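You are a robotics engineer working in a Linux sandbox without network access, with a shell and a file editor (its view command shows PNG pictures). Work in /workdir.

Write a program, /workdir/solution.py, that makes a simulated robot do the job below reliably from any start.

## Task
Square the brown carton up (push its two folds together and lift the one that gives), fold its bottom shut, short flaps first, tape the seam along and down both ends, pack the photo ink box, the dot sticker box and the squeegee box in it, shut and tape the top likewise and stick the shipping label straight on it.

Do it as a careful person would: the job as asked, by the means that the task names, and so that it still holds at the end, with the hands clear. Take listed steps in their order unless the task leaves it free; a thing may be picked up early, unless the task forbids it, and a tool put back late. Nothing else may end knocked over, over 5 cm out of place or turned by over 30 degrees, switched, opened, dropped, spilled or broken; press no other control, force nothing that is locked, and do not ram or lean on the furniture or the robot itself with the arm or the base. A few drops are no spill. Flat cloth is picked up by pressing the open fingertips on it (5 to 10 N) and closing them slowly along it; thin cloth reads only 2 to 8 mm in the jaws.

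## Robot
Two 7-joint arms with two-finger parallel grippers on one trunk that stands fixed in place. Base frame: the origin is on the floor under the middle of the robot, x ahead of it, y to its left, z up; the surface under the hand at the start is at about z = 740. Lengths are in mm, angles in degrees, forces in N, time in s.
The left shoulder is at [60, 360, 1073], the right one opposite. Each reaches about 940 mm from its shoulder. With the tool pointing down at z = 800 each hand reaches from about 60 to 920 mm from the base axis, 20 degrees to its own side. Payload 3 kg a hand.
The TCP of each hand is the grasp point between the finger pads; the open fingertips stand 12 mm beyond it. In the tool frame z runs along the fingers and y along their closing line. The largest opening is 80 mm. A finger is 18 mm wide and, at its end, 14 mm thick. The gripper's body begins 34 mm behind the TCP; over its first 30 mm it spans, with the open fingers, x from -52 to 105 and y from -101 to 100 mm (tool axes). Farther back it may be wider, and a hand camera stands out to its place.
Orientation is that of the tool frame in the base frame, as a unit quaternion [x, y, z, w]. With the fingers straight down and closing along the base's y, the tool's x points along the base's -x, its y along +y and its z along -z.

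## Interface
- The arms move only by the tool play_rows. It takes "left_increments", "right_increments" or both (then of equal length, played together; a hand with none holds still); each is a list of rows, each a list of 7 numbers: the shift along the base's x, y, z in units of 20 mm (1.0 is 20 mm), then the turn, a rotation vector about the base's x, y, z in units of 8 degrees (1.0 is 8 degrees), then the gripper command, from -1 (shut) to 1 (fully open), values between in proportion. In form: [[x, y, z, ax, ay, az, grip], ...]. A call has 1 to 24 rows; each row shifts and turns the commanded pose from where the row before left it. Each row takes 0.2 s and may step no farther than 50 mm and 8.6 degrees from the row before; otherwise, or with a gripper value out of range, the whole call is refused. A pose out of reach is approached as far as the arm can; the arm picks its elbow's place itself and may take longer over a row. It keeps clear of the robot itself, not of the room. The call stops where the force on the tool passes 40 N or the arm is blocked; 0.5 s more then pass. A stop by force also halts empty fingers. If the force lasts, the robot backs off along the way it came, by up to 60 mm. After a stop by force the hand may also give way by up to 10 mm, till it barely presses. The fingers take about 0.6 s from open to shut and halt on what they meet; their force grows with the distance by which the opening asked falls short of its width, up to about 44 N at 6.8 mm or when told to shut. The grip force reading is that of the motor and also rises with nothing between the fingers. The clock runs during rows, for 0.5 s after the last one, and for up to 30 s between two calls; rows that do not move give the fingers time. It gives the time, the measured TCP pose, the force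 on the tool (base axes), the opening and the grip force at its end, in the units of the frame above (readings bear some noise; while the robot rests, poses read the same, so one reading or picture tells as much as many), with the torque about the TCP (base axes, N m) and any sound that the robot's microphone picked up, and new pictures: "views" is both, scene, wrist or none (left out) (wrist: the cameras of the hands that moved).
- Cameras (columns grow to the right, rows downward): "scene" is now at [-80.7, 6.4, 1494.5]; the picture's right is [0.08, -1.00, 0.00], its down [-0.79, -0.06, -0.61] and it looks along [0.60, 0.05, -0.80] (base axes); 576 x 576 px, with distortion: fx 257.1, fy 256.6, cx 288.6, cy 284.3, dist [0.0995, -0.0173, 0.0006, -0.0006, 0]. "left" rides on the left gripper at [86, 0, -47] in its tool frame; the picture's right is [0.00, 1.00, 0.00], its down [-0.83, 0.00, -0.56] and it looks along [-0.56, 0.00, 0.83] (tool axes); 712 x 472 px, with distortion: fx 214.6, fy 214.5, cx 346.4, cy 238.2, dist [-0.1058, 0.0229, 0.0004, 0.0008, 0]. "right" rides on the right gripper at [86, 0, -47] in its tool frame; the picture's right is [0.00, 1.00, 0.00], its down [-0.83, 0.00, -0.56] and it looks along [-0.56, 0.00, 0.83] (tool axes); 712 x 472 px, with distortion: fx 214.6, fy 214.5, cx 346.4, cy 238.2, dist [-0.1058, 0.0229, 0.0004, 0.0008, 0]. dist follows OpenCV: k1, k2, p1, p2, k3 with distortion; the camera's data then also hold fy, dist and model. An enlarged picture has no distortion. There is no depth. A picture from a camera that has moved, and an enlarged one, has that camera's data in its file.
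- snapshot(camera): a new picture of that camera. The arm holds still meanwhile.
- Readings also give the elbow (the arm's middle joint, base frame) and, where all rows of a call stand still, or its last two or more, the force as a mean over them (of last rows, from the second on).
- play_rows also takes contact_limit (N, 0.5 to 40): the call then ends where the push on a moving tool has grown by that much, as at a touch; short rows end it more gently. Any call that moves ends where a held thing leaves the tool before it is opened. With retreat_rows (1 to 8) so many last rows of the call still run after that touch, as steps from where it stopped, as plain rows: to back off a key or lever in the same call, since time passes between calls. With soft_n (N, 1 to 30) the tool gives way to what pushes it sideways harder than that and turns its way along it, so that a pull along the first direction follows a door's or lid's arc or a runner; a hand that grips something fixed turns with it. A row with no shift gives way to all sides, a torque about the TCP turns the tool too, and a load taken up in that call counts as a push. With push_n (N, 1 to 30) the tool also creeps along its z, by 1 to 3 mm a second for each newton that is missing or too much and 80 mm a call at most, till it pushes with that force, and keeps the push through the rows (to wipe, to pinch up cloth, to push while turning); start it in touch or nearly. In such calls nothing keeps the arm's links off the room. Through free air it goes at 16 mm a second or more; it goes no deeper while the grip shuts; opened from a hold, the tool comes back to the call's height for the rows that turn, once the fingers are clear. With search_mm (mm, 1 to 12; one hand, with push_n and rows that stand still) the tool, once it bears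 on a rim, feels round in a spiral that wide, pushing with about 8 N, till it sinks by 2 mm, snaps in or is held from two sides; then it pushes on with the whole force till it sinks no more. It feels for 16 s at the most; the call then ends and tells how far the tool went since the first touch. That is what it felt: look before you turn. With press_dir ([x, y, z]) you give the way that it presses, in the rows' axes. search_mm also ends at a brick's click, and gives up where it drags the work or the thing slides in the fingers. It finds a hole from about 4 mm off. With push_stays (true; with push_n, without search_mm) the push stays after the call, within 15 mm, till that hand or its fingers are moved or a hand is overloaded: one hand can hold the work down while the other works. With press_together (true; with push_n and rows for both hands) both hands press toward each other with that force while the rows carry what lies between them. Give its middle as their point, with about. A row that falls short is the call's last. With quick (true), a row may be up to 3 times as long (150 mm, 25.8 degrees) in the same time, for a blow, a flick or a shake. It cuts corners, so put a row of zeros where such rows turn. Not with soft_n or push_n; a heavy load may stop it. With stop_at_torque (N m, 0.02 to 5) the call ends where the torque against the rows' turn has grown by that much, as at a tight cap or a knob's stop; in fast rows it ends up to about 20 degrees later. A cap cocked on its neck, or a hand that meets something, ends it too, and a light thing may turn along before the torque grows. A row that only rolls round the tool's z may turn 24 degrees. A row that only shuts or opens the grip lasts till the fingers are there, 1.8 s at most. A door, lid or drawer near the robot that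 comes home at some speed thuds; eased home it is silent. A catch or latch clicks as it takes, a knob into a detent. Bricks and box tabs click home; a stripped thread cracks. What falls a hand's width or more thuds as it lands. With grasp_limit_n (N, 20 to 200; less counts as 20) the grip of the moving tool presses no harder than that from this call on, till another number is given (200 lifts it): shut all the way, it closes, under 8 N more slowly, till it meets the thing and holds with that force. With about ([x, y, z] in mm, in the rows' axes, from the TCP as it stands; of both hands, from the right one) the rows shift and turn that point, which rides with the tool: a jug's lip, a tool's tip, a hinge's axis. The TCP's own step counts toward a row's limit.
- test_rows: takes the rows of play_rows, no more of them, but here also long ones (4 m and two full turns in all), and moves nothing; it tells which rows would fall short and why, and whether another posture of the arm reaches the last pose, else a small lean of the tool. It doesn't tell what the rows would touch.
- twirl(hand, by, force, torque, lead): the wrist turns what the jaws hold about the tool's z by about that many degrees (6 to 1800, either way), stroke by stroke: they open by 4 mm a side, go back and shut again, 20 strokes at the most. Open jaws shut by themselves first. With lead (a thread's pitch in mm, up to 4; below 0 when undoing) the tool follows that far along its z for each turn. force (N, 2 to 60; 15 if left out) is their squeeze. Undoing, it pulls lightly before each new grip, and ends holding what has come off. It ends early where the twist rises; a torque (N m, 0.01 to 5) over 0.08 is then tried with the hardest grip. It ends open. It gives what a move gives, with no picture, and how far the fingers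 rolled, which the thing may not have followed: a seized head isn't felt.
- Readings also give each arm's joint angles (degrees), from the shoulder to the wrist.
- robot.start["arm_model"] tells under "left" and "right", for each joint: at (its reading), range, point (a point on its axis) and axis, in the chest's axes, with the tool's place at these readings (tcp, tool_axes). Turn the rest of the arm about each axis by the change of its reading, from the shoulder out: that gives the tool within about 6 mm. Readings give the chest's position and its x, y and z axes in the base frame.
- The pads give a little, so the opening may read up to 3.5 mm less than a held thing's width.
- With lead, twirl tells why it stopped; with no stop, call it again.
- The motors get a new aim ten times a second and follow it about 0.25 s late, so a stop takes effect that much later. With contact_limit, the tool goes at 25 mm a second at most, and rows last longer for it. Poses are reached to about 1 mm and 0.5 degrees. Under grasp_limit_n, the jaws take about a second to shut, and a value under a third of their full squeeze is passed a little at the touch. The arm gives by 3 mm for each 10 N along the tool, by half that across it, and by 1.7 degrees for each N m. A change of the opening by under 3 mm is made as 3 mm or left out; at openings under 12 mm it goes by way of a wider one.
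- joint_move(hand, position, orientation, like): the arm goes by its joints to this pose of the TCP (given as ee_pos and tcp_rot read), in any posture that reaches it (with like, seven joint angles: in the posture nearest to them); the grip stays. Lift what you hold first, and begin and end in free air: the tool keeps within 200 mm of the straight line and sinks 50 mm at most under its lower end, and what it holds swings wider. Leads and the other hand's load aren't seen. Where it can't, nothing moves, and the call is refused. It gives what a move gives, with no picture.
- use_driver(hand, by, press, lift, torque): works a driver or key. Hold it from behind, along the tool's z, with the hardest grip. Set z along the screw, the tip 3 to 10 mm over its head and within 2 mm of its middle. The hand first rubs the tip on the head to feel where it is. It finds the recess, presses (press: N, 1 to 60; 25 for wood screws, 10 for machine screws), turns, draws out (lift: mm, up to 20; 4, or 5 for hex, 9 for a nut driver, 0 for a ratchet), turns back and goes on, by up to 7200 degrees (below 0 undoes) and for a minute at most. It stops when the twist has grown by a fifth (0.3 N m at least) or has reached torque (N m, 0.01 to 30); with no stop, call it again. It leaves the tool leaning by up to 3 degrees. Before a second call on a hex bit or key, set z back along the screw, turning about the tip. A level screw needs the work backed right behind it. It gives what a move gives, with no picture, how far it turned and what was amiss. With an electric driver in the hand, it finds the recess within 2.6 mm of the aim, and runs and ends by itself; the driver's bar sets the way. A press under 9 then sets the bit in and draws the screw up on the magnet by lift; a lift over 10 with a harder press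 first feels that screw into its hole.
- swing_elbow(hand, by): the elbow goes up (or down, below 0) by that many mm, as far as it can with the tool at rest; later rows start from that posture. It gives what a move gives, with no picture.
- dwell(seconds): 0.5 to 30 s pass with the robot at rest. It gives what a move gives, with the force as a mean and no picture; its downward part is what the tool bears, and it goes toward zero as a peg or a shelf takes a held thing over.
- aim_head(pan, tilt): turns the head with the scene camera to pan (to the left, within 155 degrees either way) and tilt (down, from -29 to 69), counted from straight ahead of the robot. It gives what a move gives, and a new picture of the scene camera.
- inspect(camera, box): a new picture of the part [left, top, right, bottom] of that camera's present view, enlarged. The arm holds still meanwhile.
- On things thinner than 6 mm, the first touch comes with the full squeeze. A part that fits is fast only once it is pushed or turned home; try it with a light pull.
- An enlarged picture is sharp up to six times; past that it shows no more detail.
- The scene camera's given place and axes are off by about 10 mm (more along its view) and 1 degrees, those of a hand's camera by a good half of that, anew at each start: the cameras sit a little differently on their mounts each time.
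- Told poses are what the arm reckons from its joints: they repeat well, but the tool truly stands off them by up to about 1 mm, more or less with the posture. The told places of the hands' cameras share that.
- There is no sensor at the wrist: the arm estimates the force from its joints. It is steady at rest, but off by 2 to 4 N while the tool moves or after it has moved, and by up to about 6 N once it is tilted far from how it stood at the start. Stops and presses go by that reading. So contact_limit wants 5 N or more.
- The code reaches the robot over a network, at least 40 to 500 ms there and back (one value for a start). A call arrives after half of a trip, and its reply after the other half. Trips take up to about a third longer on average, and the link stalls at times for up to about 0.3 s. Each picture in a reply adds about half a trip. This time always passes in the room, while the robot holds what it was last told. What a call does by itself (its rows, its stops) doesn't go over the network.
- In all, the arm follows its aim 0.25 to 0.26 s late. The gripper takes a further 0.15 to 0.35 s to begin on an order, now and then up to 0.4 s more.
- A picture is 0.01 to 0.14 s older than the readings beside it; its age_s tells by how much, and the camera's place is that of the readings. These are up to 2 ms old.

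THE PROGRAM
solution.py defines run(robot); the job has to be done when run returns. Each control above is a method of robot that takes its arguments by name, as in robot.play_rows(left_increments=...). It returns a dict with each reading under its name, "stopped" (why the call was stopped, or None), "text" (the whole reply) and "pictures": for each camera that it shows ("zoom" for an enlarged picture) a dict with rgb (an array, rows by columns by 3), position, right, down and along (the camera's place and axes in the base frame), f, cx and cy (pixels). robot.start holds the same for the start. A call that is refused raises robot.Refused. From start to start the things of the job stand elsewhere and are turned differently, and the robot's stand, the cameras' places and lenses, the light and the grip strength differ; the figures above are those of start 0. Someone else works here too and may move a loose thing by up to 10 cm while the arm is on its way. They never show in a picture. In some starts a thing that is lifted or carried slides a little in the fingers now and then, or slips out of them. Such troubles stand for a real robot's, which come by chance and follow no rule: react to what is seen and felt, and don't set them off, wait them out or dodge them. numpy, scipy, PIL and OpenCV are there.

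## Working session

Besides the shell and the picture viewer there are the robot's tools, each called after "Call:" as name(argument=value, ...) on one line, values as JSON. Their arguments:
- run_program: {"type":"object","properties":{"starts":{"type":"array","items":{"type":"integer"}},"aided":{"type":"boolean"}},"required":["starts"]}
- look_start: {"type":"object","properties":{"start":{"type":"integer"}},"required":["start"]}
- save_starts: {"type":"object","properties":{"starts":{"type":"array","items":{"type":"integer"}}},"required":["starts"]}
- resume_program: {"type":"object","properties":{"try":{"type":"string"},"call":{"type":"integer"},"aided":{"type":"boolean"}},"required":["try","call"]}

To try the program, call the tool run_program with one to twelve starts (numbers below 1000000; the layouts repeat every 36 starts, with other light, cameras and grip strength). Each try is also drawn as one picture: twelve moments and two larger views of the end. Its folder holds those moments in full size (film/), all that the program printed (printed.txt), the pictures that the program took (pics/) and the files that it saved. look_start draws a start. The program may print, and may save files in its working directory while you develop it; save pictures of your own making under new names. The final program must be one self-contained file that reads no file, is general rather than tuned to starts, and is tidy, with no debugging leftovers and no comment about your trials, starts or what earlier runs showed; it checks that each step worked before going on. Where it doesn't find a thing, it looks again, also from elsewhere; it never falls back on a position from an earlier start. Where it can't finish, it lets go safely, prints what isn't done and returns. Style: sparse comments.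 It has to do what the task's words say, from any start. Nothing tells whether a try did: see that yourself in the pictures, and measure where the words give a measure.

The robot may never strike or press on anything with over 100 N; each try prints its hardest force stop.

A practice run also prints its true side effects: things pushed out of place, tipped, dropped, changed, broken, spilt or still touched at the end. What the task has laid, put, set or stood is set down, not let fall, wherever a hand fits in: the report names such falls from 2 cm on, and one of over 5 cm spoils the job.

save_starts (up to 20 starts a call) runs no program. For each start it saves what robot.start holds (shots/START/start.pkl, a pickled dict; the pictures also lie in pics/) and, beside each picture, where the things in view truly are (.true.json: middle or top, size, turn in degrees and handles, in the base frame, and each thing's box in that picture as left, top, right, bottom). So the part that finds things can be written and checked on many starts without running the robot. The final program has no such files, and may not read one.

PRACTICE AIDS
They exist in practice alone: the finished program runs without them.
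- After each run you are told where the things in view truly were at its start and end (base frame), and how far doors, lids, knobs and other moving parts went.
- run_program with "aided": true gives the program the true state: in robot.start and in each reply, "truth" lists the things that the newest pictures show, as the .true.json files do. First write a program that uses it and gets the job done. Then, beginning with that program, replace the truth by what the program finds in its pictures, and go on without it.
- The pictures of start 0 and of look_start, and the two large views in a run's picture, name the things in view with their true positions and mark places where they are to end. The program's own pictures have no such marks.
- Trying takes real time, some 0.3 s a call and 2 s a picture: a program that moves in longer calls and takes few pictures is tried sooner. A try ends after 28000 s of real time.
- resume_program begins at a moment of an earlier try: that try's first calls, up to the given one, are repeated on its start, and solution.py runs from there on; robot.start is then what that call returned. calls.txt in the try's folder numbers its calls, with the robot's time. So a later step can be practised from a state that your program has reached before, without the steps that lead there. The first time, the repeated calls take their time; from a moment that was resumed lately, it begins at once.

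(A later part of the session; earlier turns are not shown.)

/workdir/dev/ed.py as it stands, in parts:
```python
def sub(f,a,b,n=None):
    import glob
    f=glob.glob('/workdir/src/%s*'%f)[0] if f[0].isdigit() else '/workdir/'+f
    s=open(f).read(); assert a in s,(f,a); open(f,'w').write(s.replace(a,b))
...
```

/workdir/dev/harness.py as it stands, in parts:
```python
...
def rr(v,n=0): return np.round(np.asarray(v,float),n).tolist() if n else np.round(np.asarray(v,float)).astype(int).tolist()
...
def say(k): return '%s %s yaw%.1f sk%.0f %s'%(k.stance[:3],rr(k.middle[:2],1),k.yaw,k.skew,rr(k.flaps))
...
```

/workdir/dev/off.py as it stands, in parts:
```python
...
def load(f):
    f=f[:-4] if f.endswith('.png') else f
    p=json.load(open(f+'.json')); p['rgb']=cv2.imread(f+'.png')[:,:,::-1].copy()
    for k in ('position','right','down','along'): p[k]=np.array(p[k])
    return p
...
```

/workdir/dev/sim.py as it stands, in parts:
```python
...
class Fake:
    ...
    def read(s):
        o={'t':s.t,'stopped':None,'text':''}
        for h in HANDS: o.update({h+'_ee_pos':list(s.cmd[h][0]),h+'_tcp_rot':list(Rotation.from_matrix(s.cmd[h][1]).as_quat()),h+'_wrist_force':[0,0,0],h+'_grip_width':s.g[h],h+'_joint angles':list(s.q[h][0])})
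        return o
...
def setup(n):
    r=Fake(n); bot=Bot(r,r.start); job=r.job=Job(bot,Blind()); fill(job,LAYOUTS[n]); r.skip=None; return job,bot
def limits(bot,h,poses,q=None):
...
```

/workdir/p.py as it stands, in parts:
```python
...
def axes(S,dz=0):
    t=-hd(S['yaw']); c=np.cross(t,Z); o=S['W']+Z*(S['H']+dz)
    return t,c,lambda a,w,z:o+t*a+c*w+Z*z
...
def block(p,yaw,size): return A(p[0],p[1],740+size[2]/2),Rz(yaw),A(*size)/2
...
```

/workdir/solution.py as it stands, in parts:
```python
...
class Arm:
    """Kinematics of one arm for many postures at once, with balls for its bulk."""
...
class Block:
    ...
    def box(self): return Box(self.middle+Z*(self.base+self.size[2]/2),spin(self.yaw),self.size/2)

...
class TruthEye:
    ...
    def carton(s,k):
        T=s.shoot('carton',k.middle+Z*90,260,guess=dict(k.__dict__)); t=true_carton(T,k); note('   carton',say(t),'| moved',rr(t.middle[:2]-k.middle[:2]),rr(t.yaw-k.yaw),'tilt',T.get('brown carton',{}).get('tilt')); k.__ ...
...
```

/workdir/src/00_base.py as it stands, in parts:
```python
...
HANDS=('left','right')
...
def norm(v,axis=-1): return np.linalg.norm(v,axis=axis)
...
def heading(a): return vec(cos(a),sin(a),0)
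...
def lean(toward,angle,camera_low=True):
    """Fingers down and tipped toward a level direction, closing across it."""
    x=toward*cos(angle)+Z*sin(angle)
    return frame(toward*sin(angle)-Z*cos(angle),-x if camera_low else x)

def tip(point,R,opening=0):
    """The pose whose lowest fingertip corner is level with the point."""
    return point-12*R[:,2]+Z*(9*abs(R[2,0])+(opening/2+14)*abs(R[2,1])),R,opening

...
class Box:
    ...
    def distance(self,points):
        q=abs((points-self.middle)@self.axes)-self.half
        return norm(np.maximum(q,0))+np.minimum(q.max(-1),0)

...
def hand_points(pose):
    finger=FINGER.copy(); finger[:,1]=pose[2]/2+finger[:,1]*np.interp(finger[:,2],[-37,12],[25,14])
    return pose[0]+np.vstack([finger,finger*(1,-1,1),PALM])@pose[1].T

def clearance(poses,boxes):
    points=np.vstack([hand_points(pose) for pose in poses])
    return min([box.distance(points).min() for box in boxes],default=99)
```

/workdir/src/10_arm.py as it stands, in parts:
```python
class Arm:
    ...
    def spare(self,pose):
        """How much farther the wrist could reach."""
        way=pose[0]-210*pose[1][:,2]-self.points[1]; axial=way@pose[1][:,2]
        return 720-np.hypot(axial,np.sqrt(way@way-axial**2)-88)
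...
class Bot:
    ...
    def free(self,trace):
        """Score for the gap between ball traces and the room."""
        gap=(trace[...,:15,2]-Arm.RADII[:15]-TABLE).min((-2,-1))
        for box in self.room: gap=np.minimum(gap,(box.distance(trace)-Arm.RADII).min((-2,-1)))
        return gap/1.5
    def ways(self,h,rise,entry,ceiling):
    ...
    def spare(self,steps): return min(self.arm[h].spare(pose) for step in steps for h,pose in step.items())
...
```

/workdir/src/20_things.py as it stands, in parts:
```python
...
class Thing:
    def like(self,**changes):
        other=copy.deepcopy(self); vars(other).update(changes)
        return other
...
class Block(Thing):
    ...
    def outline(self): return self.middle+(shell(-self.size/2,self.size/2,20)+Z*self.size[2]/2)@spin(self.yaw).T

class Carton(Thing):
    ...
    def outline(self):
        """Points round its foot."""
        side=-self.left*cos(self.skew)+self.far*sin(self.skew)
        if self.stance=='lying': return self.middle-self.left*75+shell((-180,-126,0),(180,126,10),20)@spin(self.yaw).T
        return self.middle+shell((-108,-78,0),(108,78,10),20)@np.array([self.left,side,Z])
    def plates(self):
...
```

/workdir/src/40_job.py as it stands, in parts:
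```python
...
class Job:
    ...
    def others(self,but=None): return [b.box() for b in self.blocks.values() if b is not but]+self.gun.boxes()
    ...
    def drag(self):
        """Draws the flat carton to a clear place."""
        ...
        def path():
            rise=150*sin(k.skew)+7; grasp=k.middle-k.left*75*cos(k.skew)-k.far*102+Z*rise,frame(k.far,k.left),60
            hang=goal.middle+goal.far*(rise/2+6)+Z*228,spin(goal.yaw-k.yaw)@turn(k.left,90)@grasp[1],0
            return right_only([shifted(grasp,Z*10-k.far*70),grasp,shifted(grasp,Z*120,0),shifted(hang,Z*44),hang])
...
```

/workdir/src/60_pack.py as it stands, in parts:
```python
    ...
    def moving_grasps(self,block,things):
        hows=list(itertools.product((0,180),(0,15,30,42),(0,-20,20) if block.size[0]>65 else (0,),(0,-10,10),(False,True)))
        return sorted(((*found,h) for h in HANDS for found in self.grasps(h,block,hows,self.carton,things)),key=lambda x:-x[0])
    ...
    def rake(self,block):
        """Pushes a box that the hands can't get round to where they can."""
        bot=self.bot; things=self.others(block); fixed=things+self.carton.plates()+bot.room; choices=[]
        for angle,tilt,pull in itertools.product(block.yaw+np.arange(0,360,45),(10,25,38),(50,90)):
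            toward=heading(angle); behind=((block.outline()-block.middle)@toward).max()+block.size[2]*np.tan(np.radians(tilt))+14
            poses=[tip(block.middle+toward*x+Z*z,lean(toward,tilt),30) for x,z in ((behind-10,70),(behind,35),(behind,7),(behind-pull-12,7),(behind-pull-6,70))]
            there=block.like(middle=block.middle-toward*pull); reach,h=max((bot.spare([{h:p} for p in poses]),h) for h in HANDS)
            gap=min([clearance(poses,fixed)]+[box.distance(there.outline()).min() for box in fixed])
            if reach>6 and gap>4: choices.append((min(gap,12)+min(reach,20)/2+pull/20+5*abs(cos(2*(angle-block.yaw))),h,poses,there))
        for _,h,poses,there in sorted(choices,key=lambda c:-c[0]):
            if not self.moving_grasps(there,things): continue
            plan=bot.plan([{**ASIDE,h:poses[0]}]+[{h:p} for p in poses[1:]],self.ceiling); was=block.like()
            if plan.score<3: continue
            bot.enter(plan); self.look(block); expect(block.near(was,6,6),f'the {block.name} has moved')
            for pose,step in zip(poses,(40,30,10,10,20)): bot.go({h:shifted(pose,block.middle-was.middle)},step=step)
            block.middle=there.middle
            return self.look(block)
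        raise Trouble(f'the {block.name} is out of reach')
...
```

```bash
cd /workdir; cat dev/harness.py dev/sim.py dev/build.py dev/looks.py dev/ed.py
```

```text
import json,pickle,time,copy,traceback
T00=time.time()
LAYOUTS=json.load(open('/workdir/dev/layouts.json'))
def note(*a):
    with open('dev.txt','a') as f: print(*a,file=f)
def rr(v,n=0): return np.round(np.asarray(v,float),n).tolist() if n else np.round(np.asarray(v,float)).astype(int).tolist()
def things(r):
    t=r.get('truth',[]); t=t['things'] if isinstance(t,dict) else t
    return {x['name']:x for x in t}
class Count:
    def __init__(s,r,n): s.r=r; s.n=n; s.start=r.start; s.Refused=r.Refused; s.truth={}; s.fresh={}
    def __getattr__(s,k):
        f=getattr(s.r,k)
        def g(**kw):
            try: x=f(**kw)
            except s.Refused as e: note(s.n,k,'REFUSED',e); raise
            s.n+=1; s.fresh.update(things(x) if x.get('pictures') else {})
            if 'left_ee_pos' in x:
                hs=[h for h in HANDS if h+'_increments' in kw or kw.get('hand')==h]
                who=[q.name+':%d'%q.lineno for q in traceback.extract_stack() if q.name in STAGE_NAMES][-1:]
                note(s.n,k[:4],'t%.0f'%x['t'],*who,*['%s%s F%s M%s w%.1f q%s'%(h[0],rr(x[h+'_ee_pos']),rr(x[h+'_wrist_force']),rr(x[h+'_torque'],2),x[h+'_grip_width'],rr(x[h+'_joint angles'])) for h in hs],x.get('heard',''),x['stopped'] or '')
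            return x
        return g
def true_carton(T,k):
    """Best effort reading of the truth into a copy of the carton."""
    k=copy.deepcopy(k); g=lambda n:T.get('brown carton '+n); c=T.get('brown carton')
    if g('left wall'): k.skew=g('left wall')['now']
    elif g('back wall'): k.skew=180-g('back wall')['now']
    sk=k.skew
    if c: k.yaw+=wrap(c['yaw']-k.yaw,180)
    u,v=-k.left,k.far
    if k.stance=='lying':
        if c: k.middle=on_table(c['centre'])
        return k
    sg=1 if k.stance=='inverted' else -1
    if sg<0: k.skew=180-sk
    side=75*(u*cos(k.skew)+v*sin(k.skew))+1.75*v; est=[]
    if c: est.append(on_table(c['centre'])+sg*side)
    if g('back wall'): est.append(on_table(g('back wall')['centre'])-sg*side)
    if est: k.middle=np.mean(est,0)
    end='bottom' if sg>0 else 'top'
    for i,n in enumerate(('left','right','back','front') if sg>0 else ('left','right','front','back')):
        if g('%s %s flap'%(n,end)): k.flaps[i]=g('%s %s flap'%(n,end))['now']
    return k
def say(k): return '%s %s yaw%.1f sk%.0f %s'%(k.stance[:3],rr(k.middle[:2],1),k.yaw,k.skew,rr(k.flaps))
class TruthEye:
    def __init__(s,bot): s.bot=bot; s.scene=None
    def shoot(s,tag,P,half,hands=HANDS,guess=None):
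        r=s.bot.robot; r.fresh={}; pics={}
        if s.scene is None: s.scene={a:v for a,v in r.snapshot(camera='scene')['pictures']['scene'].items() if a!='rgb'}
        if half:
            u,v=project(s.scene,P); m=half*s.scene['f']/norm(P-s.scene['position'])
            pics['zoom']=r.inspect(camera='scene',box=[int(u-m),int(v-m),int(u+m),int(v+m)])['pictures']['zoom']
        for h in hands: pics[h]=r.snapshot(camera=h)['pictures'][h]
        pickle.dump(dict(tag=tag,pics=pics,truth=r.fresh,guess=guess,last={a:v for a,v in s.bot.last.items() if a not in('pictures','truth')}),open('look%03d.pkl'%r.n,'wb'))
        return r.fresh
    def survey(s,job):
        T=things(s.bot.robot.start); f=T['label feeder']['centre'][:2]+T['squeegee box']['centre'][:2]; bot=s.bot; r=bot.robot
        L=min(LAYOUTS,key=lambda l:norm(vec(*l['feeder'][:2],*l['squeegee'][:2])-f)); fill(job,L)
        bot.ready([ASIDE],1000); s.shoot('aside',job.place(300,220),400); s.shoot('aside gun',job.gun.middle+vec(50,80,20),260,())
        for h,angles in (('left',(-80,5)),('right',(95,10))):
            for a in angles:
                bot.ready([{h:camera_hand(job.place(280 if h=='left' else 330,170),heading(a),20,330)}],950); s.shoot('survey',None,0,(h,))
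            bot.ready([{h:ASIDE[h]}],950)
    def find(s,job,x):
        guess=dict(copy.deepcopy(x.__dict__)); who=traceback.extract_stack()[-3:-1][0]; who=[q.name for q in traceback.extract_stack() if q.name in STAGE_NAMES][-1:]
        if isinstance(x,Carton):
            T=s.shoot('carton %s'%who,x.middle+Z*90,280,guess=guess); t=true_carton(T,x); note('   carton',say(t),'| moved',rr(t.middle[:2]-x.middle[:2]),rr(t.yaw-x.yaw),'tilt',T.get('brown carton',{}).get('tilt')); x.__dict__.update(t.__dict__)
        elif isinstance(x,Gun):
            t=s.shoot('gun %s'%who,x.middle+heading(x.yaw)*90+Z*30,240,('right',),guess).get('red tape gun')
            if t: note('   gun moved',rr(on_table(t['handles'][0])-x.middle),rr(t['yaw']-x.yaw),t['tilt']); x.yaw=t['yaw']; x.middle=on_table(t['handles'][0])
        else:
            t=s.shoot('block %s'%who,x.middle+Z*20,200,guess=guess).get('label feeder' if x.name=='feeder' else x.name)
            if t: note('  ',x.name,'moved',rr(on_table(t['centre'])-x.middle),rr(wrap(t['yaw']-x.yaw,180)),t['size'],t['tilt'],t['foot_top_z']); x.middle=on_table(t['centre']); x.yaw+=wrap(t['yaw']-x.yaw,180)
    def gun_grip(s,job):
        p,R,_=s.bot.pose('right'); t=s.shoot('held gun',p-Z*110,200,()).get('red tape gun')
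        if not t: note('   held gun unseen'); return job.grip
        A=R@Gun.GRIP[1].T; h=(vec(*t['handles'][0])-p)@A; c=(vec(*t['centre'])-p)@A; a=np.degrees(np.arctan2(c[2]-h[2],c[0]-h[0]))
        note('   held gun handle',rr(h,1),'centre',rr(c,1),'angle %.1f'%a); Q=turn(vec(0,1,0),-a*(abs(a)>2))
        return Q.T@(-h*(1,0,1)),Q.T@Gun.GRIP[1]
    def packed(s,job,b): note('   packed',s.shoot('packed',s.bot.pose('right')[0]-Z*150,200,('right',),dict(b.__dict__)).get(b.name))
    def taped(s,job): note('   heard',s.bot.heard)
    def label(s,job,tag):
        k=job.carton; t=s.shoot('label',k.at(0,0,30),150).get('shipping label')
        note('   label',tag,t and (rr((vec(*t['centre'])-k.at(0,0))@np.column_stack([k.left,k.far,Z])),'yaw',t['yaw'],rr(k.yaw),'tilt',t['tilt'],rr(vec(*t['foot_top_z'])-TABLE-k.top)))
def fill(job,L):
    job.corner=vec(*L['corner']); job.along,job.back=heading(-45),heading(45); job.carton=Carton(L['carton'],L['carton'][2])
    for n,a in zip(SIZES,('ink','dot','squeegee','feeder')): job.blocks[n]=Block(n,L[a],L[a][2])
    job.gun=Gun(job.corner+vec(622,-399,0),50); job.gun_home=copy.deepcopy(job.gun); job.furnish()
STEPS=['drag','tidy','open_up','stand','square','fold_short','fold_long','take_gun','tape','park_gun','check_tape','flip','flare','pack_all','fold_short','slide','fold_long','take_gun','tape','park_gun','check_tape','return_gun','label']
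STAGE_NAMES=set(STEPS)|{'pack','pick','move_gun','restage','roll','rake','set_down'}
def pack_all(job):
    for name in ITEMS:
        if name in job.packed: continue
        for i in range(3):
            try: job.pack(name); break
            except Trouble as t:
                note('   TROUBLE',t); print('trouble',name,t)
                if i==2: raise
                job.bot.grip('right',80); job.bot.ready([ASIDE],job.ceiling); job.look(job.carton)
Job.pack_all=pack_all
def project(pic,P):
    P=np.asarray(P,float); d=P-np.array(pic['position']); w=d@np.array(pic['along'])
    x,y=d@np.array(pic['right'])/w,d@np.array(pic['down'])/w
    k1,k2=pic.get('dist',np.zeros(5))[:2]; r=x*x+y*y; g=1+k1*r+k2*r*r
    return np.stack([pic['f']*x*g+pic['cx'],pic['f']*y*g+pic['cy']],-1)
def dev_run(robot,resume=None,upto=99,then=None):
    """resume: (run folder, number of the last step done)"""
    S=pickle.load(open('/workdir/runs/%s/step%02d.pkl'%resume,'rb')) if resume else None
    start=pickle.load(open('/workdir/shots/0/start.pkl','rb')) if resume else robot.start
    r=Count(robot,S['n'] if S else 0)
    if 'left_ee_pos' not in r.start: r.start=r.dwell(seconds=0.5)
    bot=Bot(r,start); job=Job(bot,TruthEye(bot))
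    enter=bot.enter
    def loud(plan): plan and note('   plan %.0f'%plan.score,plan.order,*['%s:%s%.0f'%(h[0],'g' if w.glide else 'j' if h in plan.entry else '-',w.score) for h,w in plan.ways.items()]); enter(plan)
    bot.enter=loud
    if S:
        mk={'Carton':Carton,'Gun':Gun,'Block':Block}
        def thaw(v):
            if isinstance(v,dict) and '_c' in v: o=mk[v['_c']].__new__(mk[v['_c']]); o.__dict__.update({a:b for a,b in v.items() if a!='_c'}); return o
            return {a:thaw(b) for a,b in v.items()} if isinstance(v,dict) else v
        job.__dict__.update(thaw(S['job'])); bot.aim=S['aim']; bot.arm['right'].load=S.get('load',bot.arm['right'].load); job.eye.__dict__.update(S['eye']); job.furnish()
    else: job.eye.survey(job)
    def freeze(v):
        if isinstance(v,(Carton,Gun,Block)): return dict(v.__dict__,_c=type(v).__name__)
        return {a:freeze(b) for a,b in v.items()} if isinstance(v,dict) else v
    for i,name in enumerate(STEPS):
        if resume and i<=resume[1] or i>upto: continue
        try:
            try: getattr(job,name)()
            except Trouble as t:
                if name not in('tidy','drag','take_gun') or job.grip: raise
                note('   TROUBLE',t); print('trouble',name,t); bot.go(both(lambda h:shifted(bot.aim[h],0,80 if h=='right' or name!='take_gun' else None))); getattr(job,name)()
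        except Exception as e:
            print('ABORT',i,name,repr(e),[(q.name,q.lineno) for q in traceback.extract_tb(e.__traceback__)][1:]); job.look(job.carton); break
        pickle.dump(dict(n=r.n,aim=bot.aim,load=bot.arm['right'].load,job=freeze({a:v for a,v in job.__dict__.items() if a not in('bot','eye')}),eye={a:v for a,v in job.eye.__dict__.items() if a!='bot'}),open('step%02d.pkl'%i,'wb'))
        note('==',i,name,'call',r.n,'real %.0f'%(time.time()-T00),say(job.carton))
    if then: then(job)
    print('last step',i,'t',bot.last['t'],'real %.0f'%(time.time()-T00))
import glob,sys,os
exec(compile(''.join(open(f).read() for f in sorted(glob.glob('/workdir/src/*.py')))+open('/workdir/dev/harness.py').read(),'all','exec'))
np.set_printoptions(precision=1,suppress=True,linewidth=200)
class Fake:
    class Refused(Exception): pass
    def __init__(s,n):
        s.start=pickle.load(open('/workdir/shots/%d/start.pkl'%n,'rb')); s.arm={h:Arm(s.start['arm_model'][h],np.array(s.start['chest position']),SIDE[h]) for h in HANDS}
        s.q={h:np.array(s.start[h+'_joint angles'])[None] for h in HANDS}; s.g={h:80 for h in HANDS}; s.t=0
        s.cmd={h:[x[0] for x in s.arm[h].forward(s.q[h])[:2]] for h in HANDS}; s.start=dict(s.start,**s.read()); s.job=None; s.reset()
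    def reset(s): s.mg=99; s.gap=99; s.err=0; s.near=(99,''); s.jm=0; s.scores=[]
    def read(s):
        o={'t':s.t,'stopped':None,'text':''}
        for h in HANDS: o.update({h+'_ee_pos':list(s.cmd[h][0]),h+'_tcp_rot':list(Rotation.from_matrix(s.cmd[h][1]).as_quat()),h+'_wrist_force':[0,0,0],h+'_grip_width':s.g[h],h+'_joint angles':list(s.q[h][0])})
        return o
    def play_rows(s,**kw):
        rows={h:np.array(kw[h+'_increments']) for h in HANDS if h+'_increments' in kw}; n=len(next(iter(rows.values())))
        for i in range(n):
            for h in rows:
                r=rows[h][i]; assert norm(r[:3])<=2.5 and norm(r[3:6])<=8.6/8,'step %s'%r
                p,R=s.cmd[h]; s.cmd[h]=p+r[:3]*20,Rotation.from_rotvec(np.radians(r[3:6]*8)).as_matrix()@R; s.g[h]=(r[6]+1)*40
                s.q[h],e,st=s.arm[h].solve(s.cmd[h],s.q[h],3); s.err=max(s.err,e[0]); s.mg=min(s.mg,s.arm[h].comfort(s.q[h],st)[0])
                if (i%2 or i==n-1) and s.cmd[h][0][2]<960:
                    P=hand_points((*s.cmd[h],s.g[h])); s.near=min(s.near,(P[-len(PALM):,2].min()-TABLE,h[0]+'table'))
                    for b in s.job.blocks.values():
                        if b.name!=s.skip and norm(b.middle-s.cmd[h][0])<260: s.near=min(s.near,(b.box().distance(P).min(),h[0]+b.name[:3]))
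                    if s.skip!='gun' and h=='right': s.near=min(s.near,(min(b.distance(P).min() for b in s.job.gun.boxes()),'gun'))
            s.t+=0.2
            if i%2 or i==n-1: s.gap=min(s.gap,apart(*[s.arm[h].balls(s.arm[h].forward(s.q[h])) for h in HANDS])*1.5+10)
        s.t+=0.8; return s.read()
    def joint_move(s,hand,position,orientation,like):
        s.q[hand]=np.array(like)[None]; s.cmd[hand]=vec(*position),Rotation.from_quat(orientation).as_matrix(); s.t+=4; s.jm+=1; return s.read()
class Blind:
    def __getattr__(s,k): return lambda *a,**kw:None
def fake(n,steps=None,verbose=True):
    r=Fake(n); bot=Bot(r,r.start); job=r.job=Job(bot,Blind()); fill(job,LAYOUTS[n%36]); out=[]
    enter=bot.enter
    def loud(plan):
        r.scores.append('%.0f'%plan.score+('' if plan.score>=2.5 else '(%.0f,%.0f)'%tuple(w.score for w in plan.ways.values()))); plan.score=max(plan.score,0); enter(plan)
    bot.enter=loud; pick=job.pick; restage=job.restage; rake=job.rake
    def picking(h,block,*a): r.skip=block.name; pick(h,block,*a)
    def restaging(block,k): r.scores.append('(re:'+block.name[:3]); restage(block,k)
    def raking(block): r.scores.append('(rake'); r.skip=block.name; rake(block)
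    job.pick=picking; job.restage=restaging; job.rake=raking; job.eye.gun_grip=lambda job:job.grip
    globals()['expect']=lambda c,why:c or 'fingers' in why or r.scores.append('(FAIL '+why)
    for name in steps or STEPS:
        r.reset(); r.skip='gun' if 'gun' in name or name=='tape' else None; t0=time.time()
        try: getattr(job,name)()
        except Exception as e: out.append('%s ABORT %r'%(name,e)); verbose and traceback.print_exc(); break
        bad=r.mg<4 or r.gap<10 or r.err>5 or r.near[0]<(-2 if name=='open_up' else 5) or any('(' in x for x in r.scores)
        line='%s[%s m%.0f g%.0f e%.0f %s%.0f j%d]'%(name,' '.join(r.scores),r.mg,r.gap,r.err,r.near[1],r.near[0],r.jm)
        if verbose: print('%s t%.0f cpu%.1f'%(line,r.t,time.time()-t0),rr(r.q['left'][0]),rr(r.q['right'][0]))
        if bad: out.append(line)
        if name in ('drag','stand','square','flip','slide') and os.environ.get('AT'): d=job.carton.middle-job.corner; out.append('%s%d,%d,%d'%(name[:2],d@job.along,d@job.back,job.carton.yaw))
    return out,job
def setup(n):
    r=Fake(n); bot=Bot(r,r.start); job=r.job=Job(bot,Blind()); fill(job,LAYOUTS[n]); r.skip=None; return job,bot
def limits(bot,h,poses,q=None):
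    arm=bot.arm[h]
    if q is None:
        Q=arm.postures(poses[0],bot.joints(h)); _,sc,tr=arm.follow(poses,Q); q=Q[np.minimum(sc,bot.free(tr)).argmax()]
    q=q[None]; w={}
    for i,p in enumerate(poses):
        q,e,st=arm.solve(p,q,2); el=st[2][0,3]; m=np.minimum(q-arm.low,arm.high-q)[0]
        for k,v in [('q%d'%(j+1),m[j]) for j in range(7)]+[('elz',(el[2]-930)/5),('pole',(norm(el[:2]-(-110,0))-160)/3),('room',bot.free(arm.balls(st)[:,None])[0]),('err',99 if e[0]<5 else -50)]:
            w[k]=min(w.get(k,(999,)),(v,i))
    return ' '.join('%s:%.0f@%d%%'%(k,v,100*i/len(poses)) for k,(v,i) in sorted(w.items(),key=lambda x:x[1])[:3] if v<25)
NAMES='l3 l3 l3 l4 l4 l4 l5 l5 l5b l5b l6 l6 l7 l7 l7 h h h h cam blk'.split()
def pair(a,b):
    d=(norm(a[:,:,None]-b[:,None])-Arm.RADII[:,None]-Arm.RADII)[:,:-4,:-4]; i,j,k=np.unravel_index(d.argmin(),d.shape)
    return '%.0f@%d%%:%s-%s'%(d.min(),100*i/len(a),NAMES[j],NAMES[k])
PAR.update(eval('dict(%s)'%os.environ.get('PAR','')))
if __name__=='__main__':
    if len(sys.argv)==2: fake(int(sys.argv[1]))
    else:
        from multiprocessing import Pool
        ns=list(range(36)) if sys.argv[1]=='all' else [int(a) for a in sys.argv[1].split(',')]
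        def one(n): return fake(n,STEPS[:int(sys.argv[2])+1],False)[0]
        for n,o in zip(ns,Pool(2).map(one,ns,1)): print(n,rr(LAYOUTS[n]['corner'][:2]),*o)
import sys,glob,py_compile
src=''.join(open(f).read() for f in sorted(glob.glob('/workdir/src/*.py')))+open('/workdir/dev/harness.py').read()+''.join(open('/workdir/dev/'+f).read() for f in sys.argv[2:])
open('/workdir/solution.py','w').write(src+'\ndef run(robot): dev_run(robot,%s)\n'%(sys.argv[1] if len(sys.argv)>1 else ''))
py_compile.compile('/workdir/solution.py',doraise=True); print('built')
import sys,glob,pickle
from PIL import Image,ImageDraw
# looks.py run cols width spec...   spec = 123:zoom | 123:left
run=sys.argv[1]; cols=int(sys.argv[2]); w=int(sys.argv[3]); ims=[]
for s in sys.argv[4:]:
    n,c=s.split(':'); r=run
    if '/' in n: r,n=n.split('/')
    d=pickle.load(open(glob.glob('/workdir/runs/%s/look%03d.pkl'%(r,int(n)))[0],'rb'))
    for cam in c.split(','):
        im=Image.fromarray(d['pics'][cam]['rgb']); im=im.resize((w,int(im.height*w/im.width)),Image.LANCZOS); ImageDraw.Draw(im).text((3,3),s+' '+d['tag'],fill=(255,255,0)); ims.append(im)
rows=[ims[i:i+cols] for i in range(0,len(ims),cols)]; H=[max(i.height for i in r) for r in rows]; W=Image.new('RGB',(cols*w,sum(H))); y=0
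for r,h in zip(rows,H):
    for j,i in enumerate(r): W.paste(i,(j*w,y))
    y+=h
W.save('/workdir/pics/m.png'); print(W.size)
def sub(f,a,b,n=None):
    import glob
    f=glob.glob('/workdir/src/%s*'%f)[0] if f[0].isdigit() else '/workdir/'+f
    s=open(f).read(); assert a in s,(f,a); open(f,'w').write(s.replace(a,b))
def between(f,a,b,new):
    import glob
    f=glob.glob('/workdir/src/%s*'%f)[0] if f[0].isdigit() else '/workdir/'+f
    s=open(f).read(); i=s.index(a); j=s.index(b,i+1) if b else len(s); open(f,'w').write(s[:i]+new+s[j:])
```

```bash
cd /workdir; python3 - <<'E'
import json,numpy as np
L=json.load(open('dev/layouts.json'))
U=np.array([1,-1])/2**.5;V=np.array([1,1])/2**.5
for i,l in enumerate(L):
    c=np.array(l['corner'][:2]); 
    def uv(k): d=np.array(l[k][:2])-c; return '%4.0f,%4.0f,%4.0f'%(d@U,d@V,(l[k][2]+45+90)%180-90)
    s=np.array(l['squeegee'][:2])
    print('%2d'%i,np.round(c).astype(int),*[k[:3]+uv(k) for k in('carton','ink','dot','feeder','squeegee')],'L%.0f R%.0f'%(np.linalg.norm(s-(60,360)),np.linalg.norm(s-(60,-360))))
E
```

```text
 0 [205 -23] car 309, 196,   0 ink 102,  84, -15 dot 161, 236,  17 fee 119, 392,   0 squ 242, 380,  -8 L651 R728
 1 [ 205 -165] car 308, 196,   0 ink 119,  80, -89 dot  82, 244, -55 fee 118, 392,   0 squ 305, 418, -41 L793 R711
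 2 [ 205 -165] car 301, 164,   8 ink  96, 107, -33 dot 104, 210, -69 fee 130, 380,  19 squ 301, 403, -27 L787 R696
 3 [240  83] car 338, 196, -23 ink 150, 228,  59 dot  46, 284,  78 fee 101, 414,  15 squ 464, 398,  52 L854 R884
 4 [240 -59] car 297, 193,  -9 ink  75,  98,   7 dot 104, 272,  70 fee 119, 393,   0 squ 317, 423,  -9 L784 R798
 5 [205 -94] car 250, 256,   3 ink  75, 139, -80 dot  71, 290,  25 fee 105, 430,   9 squ 328, 433,  -2 L782 R763
 6 [311  12] car 283, 131,   1 ink  83,  88, -42 dot  91, 250,  37 fee 110, 399, -15 squ 388, 397, -60 L876 R890
 7 [205 -23] car 255, 138,   5 ink 102, 125,  81 dot  86, 236, -66 fee 124, 380,   2 squ 373, 412, -49 L785 R789
 8 [205 -94] car 350, 180,   3 ink 132,  87,  53 dot  78, 198,  66 fee 121, 368,   7 squ 324, 385,  31 L766 R716
 9 [346 -23] car 302, 137,  -3 ink 116, 100, -30 dot 137, 211, -42 fee 111, 337,   4 squ 234, 381, -85 L773 R845
10 [240  12] car 316, 177,  11 ink 114, 106,  42 dot 121, 234,  77 fee 121, 447,   6 squ 263, 383,  81 L689 R784
11 [ 240 -129] car 317, 129,  10 ink 126,  66, -34 dot 123, 183, -49 fee 119, 342,  -9 squ 466, 372, -22 L952 R790
12 [276 -94] car 337, 181, -16 ink 140, 109, -67 dot  99, 228, -24 fee 132, 370,  -8 squ 301, 408,   2 L811 R794
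13 [205 -94] car 334, 188,  13 ink  89, 120,  20 dot 113, 273, -50 fee 110, 406,  13 squ 267, 395, -87 L712 R709
14 [276 -23] car 320, 207, -18 ink 116, 147, -45 dot 144, 276, -14 fee  90, 423,  -5 squ 426, 428, -16 L905 R887
15 [205 -23] car 304, 183,   6 ink 113, 113,  13 dot  91, 239, -54 fee 119, 444,   0 squ 387, 411,  49 L798 R792
16 [205 -23] car 323, 165,  13 ink  38, 118, -82 dot 125, 175, -29 fee 114, 340, -20 squ 374, 387,  67 L779 R766
17 [205 -23] car 322, 188, -21 ink 112, 120, -41 dot 153, 260,  -4 fee 126, 379,   0 squ 409, 381,  45 L811 R772
18 [240  12] car 317, 199, -17 ink 109, 110, -13 dot 107, 228, -79 fee 112, 435,   5 squ 421, 379, -70 L836 R821
19 [240  12] car 343, 160,  10 ink 123, 208,  78 dot  77,  88, -25 fee 127, 342,  -1 squ 331, 391, -12 L755 R806
20 [ 311 -129] car 302, 137,   2 ink 109,  84,  -4 dot 125, 241,   5 fee  93, 368,   6 squ 323, 404,  59 L879 R817
21 [276 -94] car 313, 163,  26 ink  89,  96,   9 dot  82, 195, -48 fee 105, 335,  -8 squ 267, 421,   8 L782 R796
22 [205 -94] car 333, 193,  32 ink 134, 129,   1 dot 126, 215, -10 fee 115, 350,  -4 squ 261, 398,  14 L708 R711
23 [276 -94] car 337, 200,  -3 ink 107, 115, -19 dot 163, 224, -37 fee 156, 388, -33 squ 402, 412, -44 L909 R837
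24 [311 -59] car 315, 132,  24 ink  62, 109,  76 dot 127, 238, -66 fee 178, 418,   2 squ 334, 369, -23 L845 R816
25 [276 -94] car 301, 159,  24 ink 108, 117,  50 dot  95, 218,  84 fee  97, 400, -12 squ 325, 393, -13 L829 R788
26 [ 240 -129] car 313, 160,   6 ink 121,  89,  -8 dot  89, 215, -67 fee 139, 397,  30 squ 304, 383, -57 L794 R725
27 [240 -59] car 316, 197,  -3 ink 114, 161, -17 dot 113, 270, -26 fee 110, 425,  -4 squ 302, 410, -51 L765 R781
28 [276 -94] car 327, 204,  11 ink 106,  91,  -8 dot 117, 257,  73 fee 133, 391,  17 squ 288, 408,  72 L798 R790
29 [240 -59] car 327, 241,  -6 ink 129, 118, -48 dot 163, 224, -84 fee 103, 352,   2 squ 244, 424, -51 L715 R781
30 [ 240 -129] car 309, 197,   0 ink 144, 129,  -4 dot  45, 285, -75 fee 119, 392,   0 squ 342, 408, -12 L838 R763
31 [276 -94] car 329, 185,  -8 ink  94,  98, -71 dot 140, 273,  48 fee 114, 404,  -7 squ 413, 413,  64 L920 R843
32 [ 240 -129] car 356, 194, -18 ink 112, 162, -12 dot 156, 272, -23 fee 159, 411,   7 squ 387, 420,  80 L884 R793
33 [ 240 -129] car 308, 197,   0 ink  60, 114, -87 dot 161, 201,  -5 fee 119, 392,   0 squ 393, 396,   5 L884 R774
34 [276 -94] car 292, 189, -20 ink  79, 140,  77 dot 115, 258,  -8 fee 168, 400,   3 squ 377, 387, -51 L878 R804
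35 [205  47] car 341, 185,  23 ink  92,  86, -45 dot 116, 267, -50 fee  84, 423,   0 squ 259, 382,  -9 L639 R776
```

View /workdir/start0/pics/000_scene.png

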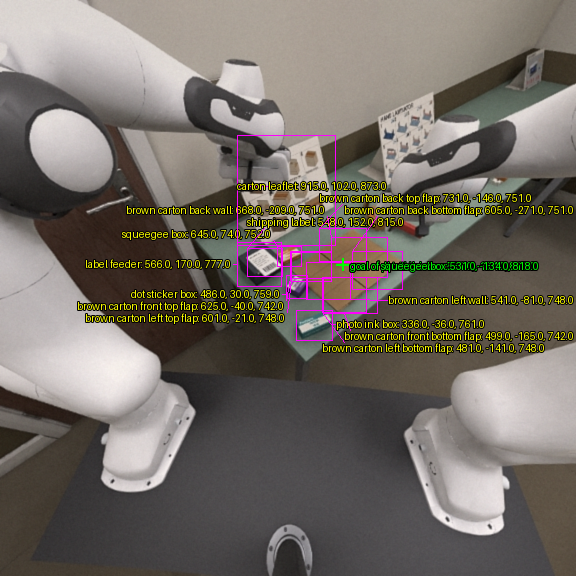

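```bash
cd /workdir; python3 - <<'E'
import json,numpy as np,glob
L=json.load(open('dev/layouts.json'))
U=np.array([1,-1])/2**.5;V=np.array([1,1])/2**.5
for i in (0,1,2,3,5,6,9,14,20,30):
    c=np.array(L[i]['corner'][:2])
    for f in sorted(glob.glob('shots/%d/**/*.true.json'%i,recursive=True)):
        t=json.load(open(f)); t=t['things'] if isinstance(t,dict) else t
        for x in t:
            if 'leaflet' in x['name']:
                d=np.array(x['centre'][:2])-c; print(i,x['name'],np.round([d@U,d@V]),x['centre'][2],x['size'],x['yaw'],x.get('tilt')); 
        break
E
ls runs/060_start7 | head -80; ls runs/060_start7/film
```

```text
0 carton leaflet [413. 591.] 873.0 [420.0, 193.0, 265.0] -45.0 0
1 carton leaflet [414. 590.] 873.0 [420.0, 193.0, 265.0] -45.0 0
2 carton leaflet [393. 602.] 873.0 [420.0, 193.0, 265.0] -46.0 0
5 carton leaflet [407. 588.] 873.0 [420.0, 193.0, 265.0] -41.0 0
30 carton leaflet [413. 590.] 873.0 [420.0, 193.0, 265.0] -45.0 0
calls.txt
dev.txt
film
film.png
look010.pkl
look023.pkl
look037.pkl
look043.pkl
look056.pkl
look063.pkl
look074.pkl
look079.pkl
look086.pkl
look088.pkl
look092.pkl
look102.pkl
look130.pkl
look145.pkl
look164.pkl
look167.pkl
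look171.pkl
look180.pkl
look187.pkl
look189.pkl
look193.pkl
look202.pkl
look209.pkl
look211.pkl
look215.pkl
look223.pkl
look230.pkl
look238.pkl
look248.pkl
look258.pkl
look263.pkl
look270.pkl
look272.pkl
look276.pkl
look286.pkl
look315.pkl
look317.pkl
look319.pkl
look333.pkl
look336.pkl
look339.pkl
look342.pkl
look345.pkl
look348.pkl
look351.pkl
look355.pkl
look358.pkl
look361.pkl
look364.pkl
look369.pkl
pics
printed.txt
solution.py
step00.pkl
step01.pkl
step02.pkl
step03.pkl
step04.pkl
step05.pkl
step06.pkl
step07.pkl
step08.pkl
step09.pkl
step10.pkl
step11.pkl
step12.pkl
step13.pkl
step14.pkl
step15.pkl
step16.pkl
step17.pkl
step18.pkl
step19.pkl
00_0s.png
01_23s.png
02_51s.png
03_77s.png
04_100s.png
05_126s.png
06_169s.png
07_212s.png
08_265s.png
09_327s.png
10_433s.png
11_522s.png
```

```bash
cd /workdir; python3 dev/mont.py 2>&1 | tail -3; cat dev/mont.py; python3 - <<'E'
from PIL import Image
import glob
ims=[Image.open(glob.glob('shots/%d/**/*scene.png'%i,recursive=True)[0]).crop((160,80,500,380)).resize((510,450),Image.LANCZOS) for i in (3,6,9,14,20,31)]
W=Image.new('RGB',(1530,900))
for j,i in enumerate(ims): W.paste(i,(j%3*510,j//3*450))
W.save('pics/m.png')
E
```

```text
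    cols=int(sys.argv[1]); w=int(sys.argv[2]); fs=[f for a in sys.argv[3:] for f in sorted(glob.glob(a))]
             ~~~~~~~~^^^
IndexError: list index out of range
import sys,glob
from PIL import Image, ImageDraw
# mont.py cols width files...
cols=int(sys.argv[1]); w=int(sys.argv[2]); fs=[f for a in sys.argv[3:] for f in sorted(glob.glob(a))]
ims=[Image.open(f).convert('RGB') for f in fs]
ims=[i.resize((w,int(i.height*w/i.width)),Image.LANCZOS) for i in ims]
rows=[ims[i:i+cols] for i in range(0,len(ims),cols)]
H=[max(i.height for i in r) for r in rows]
W=Image.new('RGB',(cols*w,sum(H))); y=0;k=0
for r,h in zip(rows,H):
    for j,i in enumerate(r):
        W.paste(i,(j*w,y)); ImageDraw.Draw(W).text((j*w+3,y+3),fs[k].split('/')[-1],fill=(255,255,0)); k+=1
    y+=h
W.save('/workdir/pics/m.png'); print(W.size,len(fs))
```

View /workdir/pics/m.png

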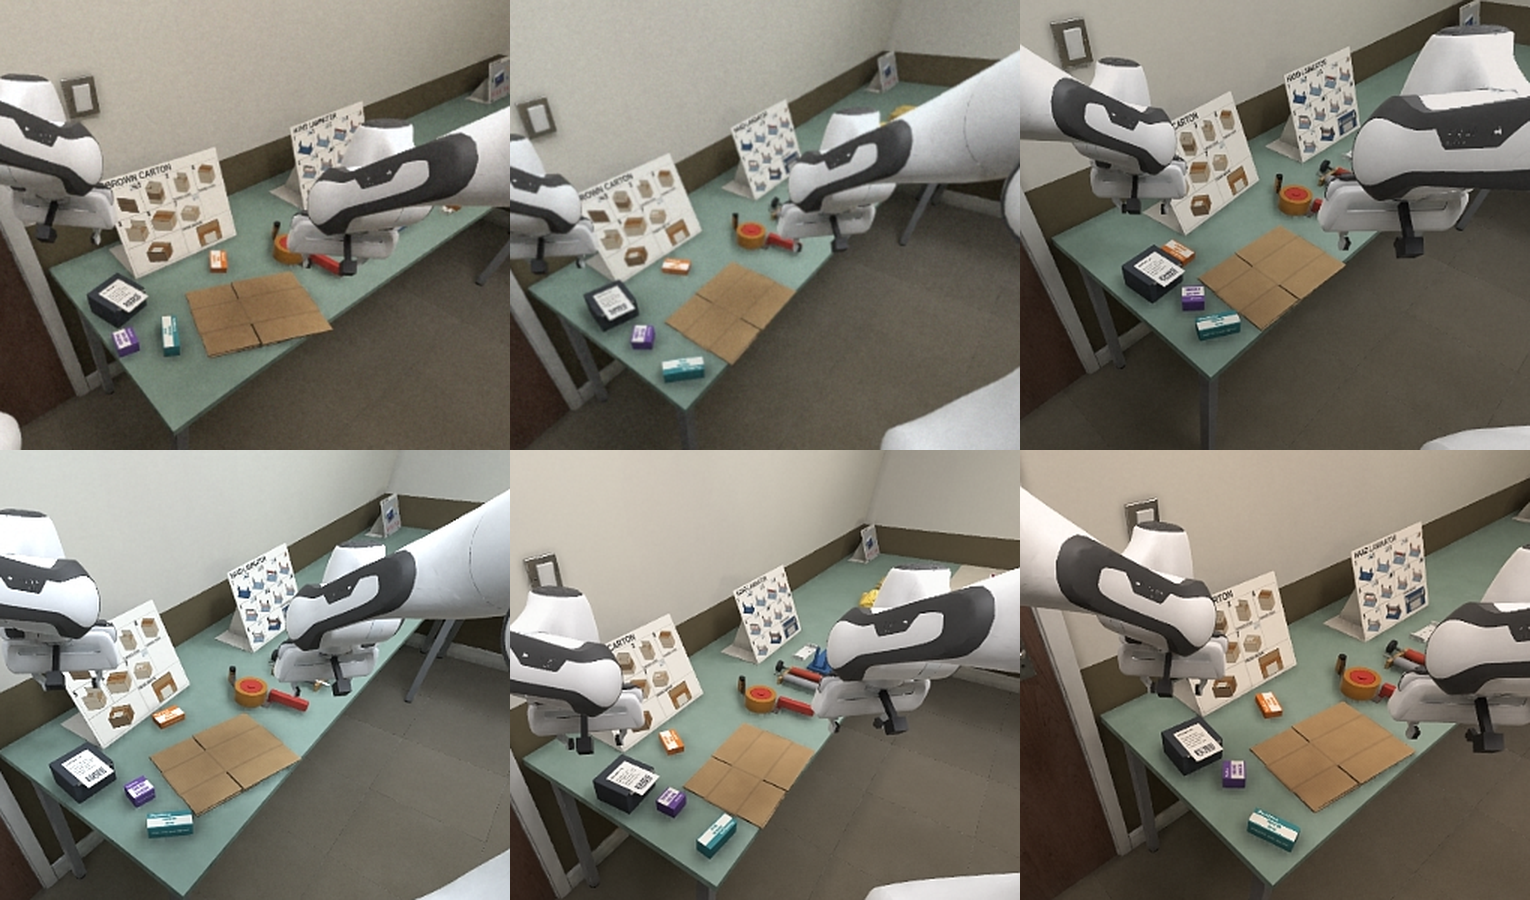

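```bash
cd /workdir; export OMP_NUM_THREADS=1 OPENBLAS_NUM_THREADS=1; python3 - <<'E'
import sys; sys.path.insert(0,'dev')
from ed import *
sub('60',"behind=((block.outline()-block.middle)@toward).max()+block.size[2]*np.tan(np.radians(tilt))+14","behind=((block.outline()-block.middle)@toward).max()+(block.size[2]-7)*np.tan(np.radians(tilt))+13")
sub('60',"(10,25,38),(50,90)","(0,12,25,38),(50,90)")
sub('60',"((behind-10,70),(behind,35),(behind,7)","((behind,70),(behind,35),(behind,7)")
sub('60',"gap=min([clearance(poses,fixed)]+[box.distance(there.outline()).min() for box in fixed])","gap=min([clearance(poses,fixed)+8]+[box.distance(there.outline()).min() for box in fixed])")
E
time python3 dev/sim.py 5
```

```text
drag[20 m43 g79 e0 ldot23 j0] t11 cpu0.7 [40, 45, 13, 92, -15, 37, 9] [-1, 29, -2, 117, 1, 34, 48]Traceback (most recent call last):
  File "/workdir/dev/sim.py", line 47, in fake
    try: getattr(job,name)()
         ~~~~~~~~~~~~~~~~~^^
  File "all", line 785, in tidy
  File "/workdir/dev/sim.py", line 41, in restaging
    def restaging(block,k): r.scores.append('(re:'+block.name[:3]); restage(block,k)
                                                                    ~~~~~~~^^^^^^^^^
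  File "all", line 766, in restage
  File "/workdir/dev/sim.py", line 42, in raking
    def raking(block): r.scores.append('(rake'); r.skip=block.name; rake(block)
                                                                    ~~~~^^^^^^^
  File "all", line 754, in rake
Trouble: the squeegee box is out of reach

real	0m35.087s
user	0m34.695s
sys	0m0.204s
```

```bash
cd /workdir; export OMP_NUM_THREADS=1 OPENBLAS_NUM_THREADS=1; cat > /tmp/t.py <<'E'
import sys; sys.argv=['x','0','0']; __name__='x'
exec(open('/workdir/dev/sim.py').read())
job,bot=setup(5); job.drag(); self=job; block=job.blocks['squeegee box']
things=self.others(block); fixed=things+self.carton.plates()+bot.room
print(say(job.carton),(job.carton.middle-job.corner)@job.along,(job.carton.middle-job.corner)@job.back)
for angle,tilt,pull in itertools.product(block.yaw+np.arange(0,360,45),(0,12,25,38),(50,90)):
    toward=heading(angle); behind=((block.outline()-block.middle)@toward).max()+(block.size[2]-7)*np.tan(np.radians(tilt))+13
    poses=[tip(block.middle+toward*x+Z*z,lean(toward,tilt),30) for x,z in ((behind,70),(behind,35),(behind,7),(behind-pull-12,7),(behind-pull-6,70))]
    there=block.like(middle=block.middle-toward*pull); reach,h=max((bot.spare([{h:p} for p in poses]),h) for h in HANDS)
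    gap=min([clearance(poses,fixed)+8]+[box.distance(there.outline()).min() for box in fixed])
    if reach>6 and gap>4:
        g=self.moving_grasps(there,things); print(rr(angle),tilt,pull,h,rr(reach),rr(gap),len(g),end=' ')
        if g:
            plan=bot.plan([{**ASIDE,h:poses[0]}]+[{h:p} for p in poses[1:]],self.ceiling); print(plan.score,[w.score for w in plan.ways.values()],limits(bot,h,poses),end='')
        print()
E
time python3 /tmp/t.py
```

```text
lyi [540.9, -246.0] yaw-51.0 sk2 [0, 0, 0, 0] 345.00000000000006 130.0000000000001
43 12 50 right 34 6 189 -2.0272888222932486 [np.float64(5.565344831078306), np.float64(-2.0272888222932486)] room:-2@40% q2:0@40% elz:20@40%
43 12 90 right 34 6 209 -2.0272888222932486 [np.float64(5.565344831078306), np.float64(-2.0272888222932486)] room:-2@40% q2:0@40% elz:20@40%
43 25 50 right 63 8 189 -1.4544185127702747 [np.float64(5.565344831078306), np.float64(-1.4544185127702747)] room:-1@40% q2:0@20% elz:19@40%
43 25 90 right 63 8 209 -1.4544185127702747 [np.float64(5.565344831078306), np.float64(-1.4544185127702747)] room:-1@40% q2:0@20% elz:19@40%
43 38 50 right 78 6 189 -2.1574023855491284 [np.float64(5.565344831078306), np.float64(-2.1574023855491284)] room:-2@40% q2:0@20% elz:18@40%
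43 38 90 right 78 6 209 -2.1574023855491284 [np.float64(5.565344831078306), np.float64(-2.1574023855491284)] room:-2@40% q2:0@20% elz:18@40%
real	0m33.266s
user	0m33.107s
sys	0m0.125s
```

```bash
cd /workdir; export OMP_NUM_THREADS=1 OPENBLAS_NUM_THREADS=1; python3 - <<'E'
import sys; sys.path.insert(0,'dev')
from ed import *
sub('10',"    EMPTY=","    CORES=np.r_[RADII[:-4],12,12,RADII[-2:]]\n    EMPTY=")
sub('10',"(box.distance(trace)-Arm.RADII).min((-2,-1))","(box.distance(trace)-Arm.CORES).min((-2,-1))")
sub('00',"""    points=np.vstack([hand_points(pose) for pose in poses])
    return min([box.distance(points).min() for box in boxes],default=99)""","""    points=np.vstack([hand_points(pose) for pose in poses]); gap=40
    for box in boxes:
        near=points[abs((points-box.middle)@box.axes[:,2])<box.half[2]+gap]
        gap=box.distance(near).min(initial=gap)
    return gap""")
E
time python3 dev/sim.py 5
```

```text
drag[20 m43 g79 e0 ldot23 j0] t11 cpu0.5 [40, 45, 13, 92, -15, 37, 9] [-1, 29, -2, 117, 1, 34, 48]
tidy[(re:squ (rake 6 m6 g80 e0 rtable28 j0] t26 cpu3.6 [10, -62, -6, 167, -1, 66, -28] [4, 44, 20, 105, -17, 10, -10]
open_up[20 m5 g99 e0 ltable3 j0] t51 cpu0.8 [32, 37, 22, 101, -21, 36, 14] [-8, 41, -3, 93, -1, 43, 41]
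stand[6 m6 g99 e0 rtable4 j0] t71 cpu0.6 [3, -62, 0, 167, 6, 66, -34] [-39, 11, 56, 113, -10, 62, 72]
square[20 m6 g40 e0 99 j0] t95 cpu0.7 [2, 16, 52, 121, -15, 23, -2] [-57, 55, 81, 95, -26, 78, -90]
fold_short[20 m32 g46 e0 99 j0] t106 cpu0.7 [5, 14, 42, 113, -9, 47, 77] [-68, 23, 73, 114, -14, 64, -15]
fold_long[20 m20 g46 e0 99 j2] t141 cpu1.3 [-12, 59, 64, 102, -12, 31, -70] [86, -63, -70, 130, -60, 76, 15]
take_gun[20 m33 g99 e0 rtable25 j2] t161 cpu0.3 [-12, 59, 64, 102, -12, 31, -70] [-11, 31, -13, 82, 40, 63, -90]
tape[17 m12 g53 e0 99 j2] t213 cpu0.9 [-32, 50, 77, 103, -9, 63, -86] [88, -70, -64, 142, -100, 41, -135]
park_gun[20 m31 g99 e0 rtable25 j2] t231 cpu0.3 [-32, 50, 77, 103, -9, 63, -86] [-4, 51, -13, 75, 50, 51, -92]
check_tape[20 m37 g99 e0 99 j0] t237 cpu0.4 [-24, 10, 68, 127, -6, 34, -17] [7, 15, -15, 107, 18, 69, -132]
flip[11 m11 g99 e0 ldot39 j1] t265 cpu1.6 [68, 25, -15, 108, 142, 9, 42] [-5, 49, -21, 68, 43, 113, 30]
flare[20 2(27,27) 9 m9 g14 e0 gun70 j3] t317 cpu1.9 [57, -83, -42, 164, -44, 85, 11] [34, 19, -23, 108, 15, 46, 60]
pack_all[9 9 9 9 9 9 9 9 9 m9 g99 e0 rfee33 j4] t412 cpu10.6 [57, -83, -42, 164, -44, 85, 11] [-87, 28, 89, 141, -39, 24, -182]
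fold_short[20 m9 g42 e0 gun66 j0] t425 cpu1.3 [90, 37, -46, 99, 37, 49, 62] [-40, 24, 36, 108, -7, 59, -35]
slide[20 m21 g99 e0 gun58 j0] t438 cpu1.3 [89, 20, -42, 124, 104, 21, 73] [-34, 30, 27, 102, 23, 78, 47]
fold_long[-5(-5,8) m8 g46 e0 ltable79 j1] t469 cpu2.4 [23, 43, 22, 98, 51, 37, -112] [-52, -11, 50, 140, 23, 39, -44]
take_gun[20 m25 g99 e0 rtable25 j0] t483 cpu0.5 [23, 43, 22, 98, 51, 37, -112] [-59, 42, 52, 84, -4, 55, -67]
tape[-5(25,9) m17 g9 e0 ltable87 j1] t531 cpu1.5 [14, 26, 17, 104, 37, 63, -119] [-89, 81, 107, 147, -116, 46, -132]
park_gun[12 m12 g99 e0 rtable25 j1] t545 cpu0.6 [14, 26, 17, 104, 37, 63, -119] [-54, 74, 64, 75, -43, 48, -49]
check_tape[20 m25 g99 e0 99 j0] t550 cpu0.6 [40, 11, 4, 130, 12, 24, -30] [-72, 60, 80, 108, -47, 73, -91]
return_gun[ m99 g99 e0 99 j0] t550 cpu0.0 [40, 11, 4, 130, 12, 24, -30] [-72, 60, 80, 108, -47, 73, -91]
label[20 m25 g22 e0 lfee9 j1] t617 cpu2.7 [-9, 25, 48, 120, -124, -7, 1] [-79, 61, 90, 125, -40, 69, -82]
real	0m35.572s
user	0m35.412s
sys	0m0.125s
```

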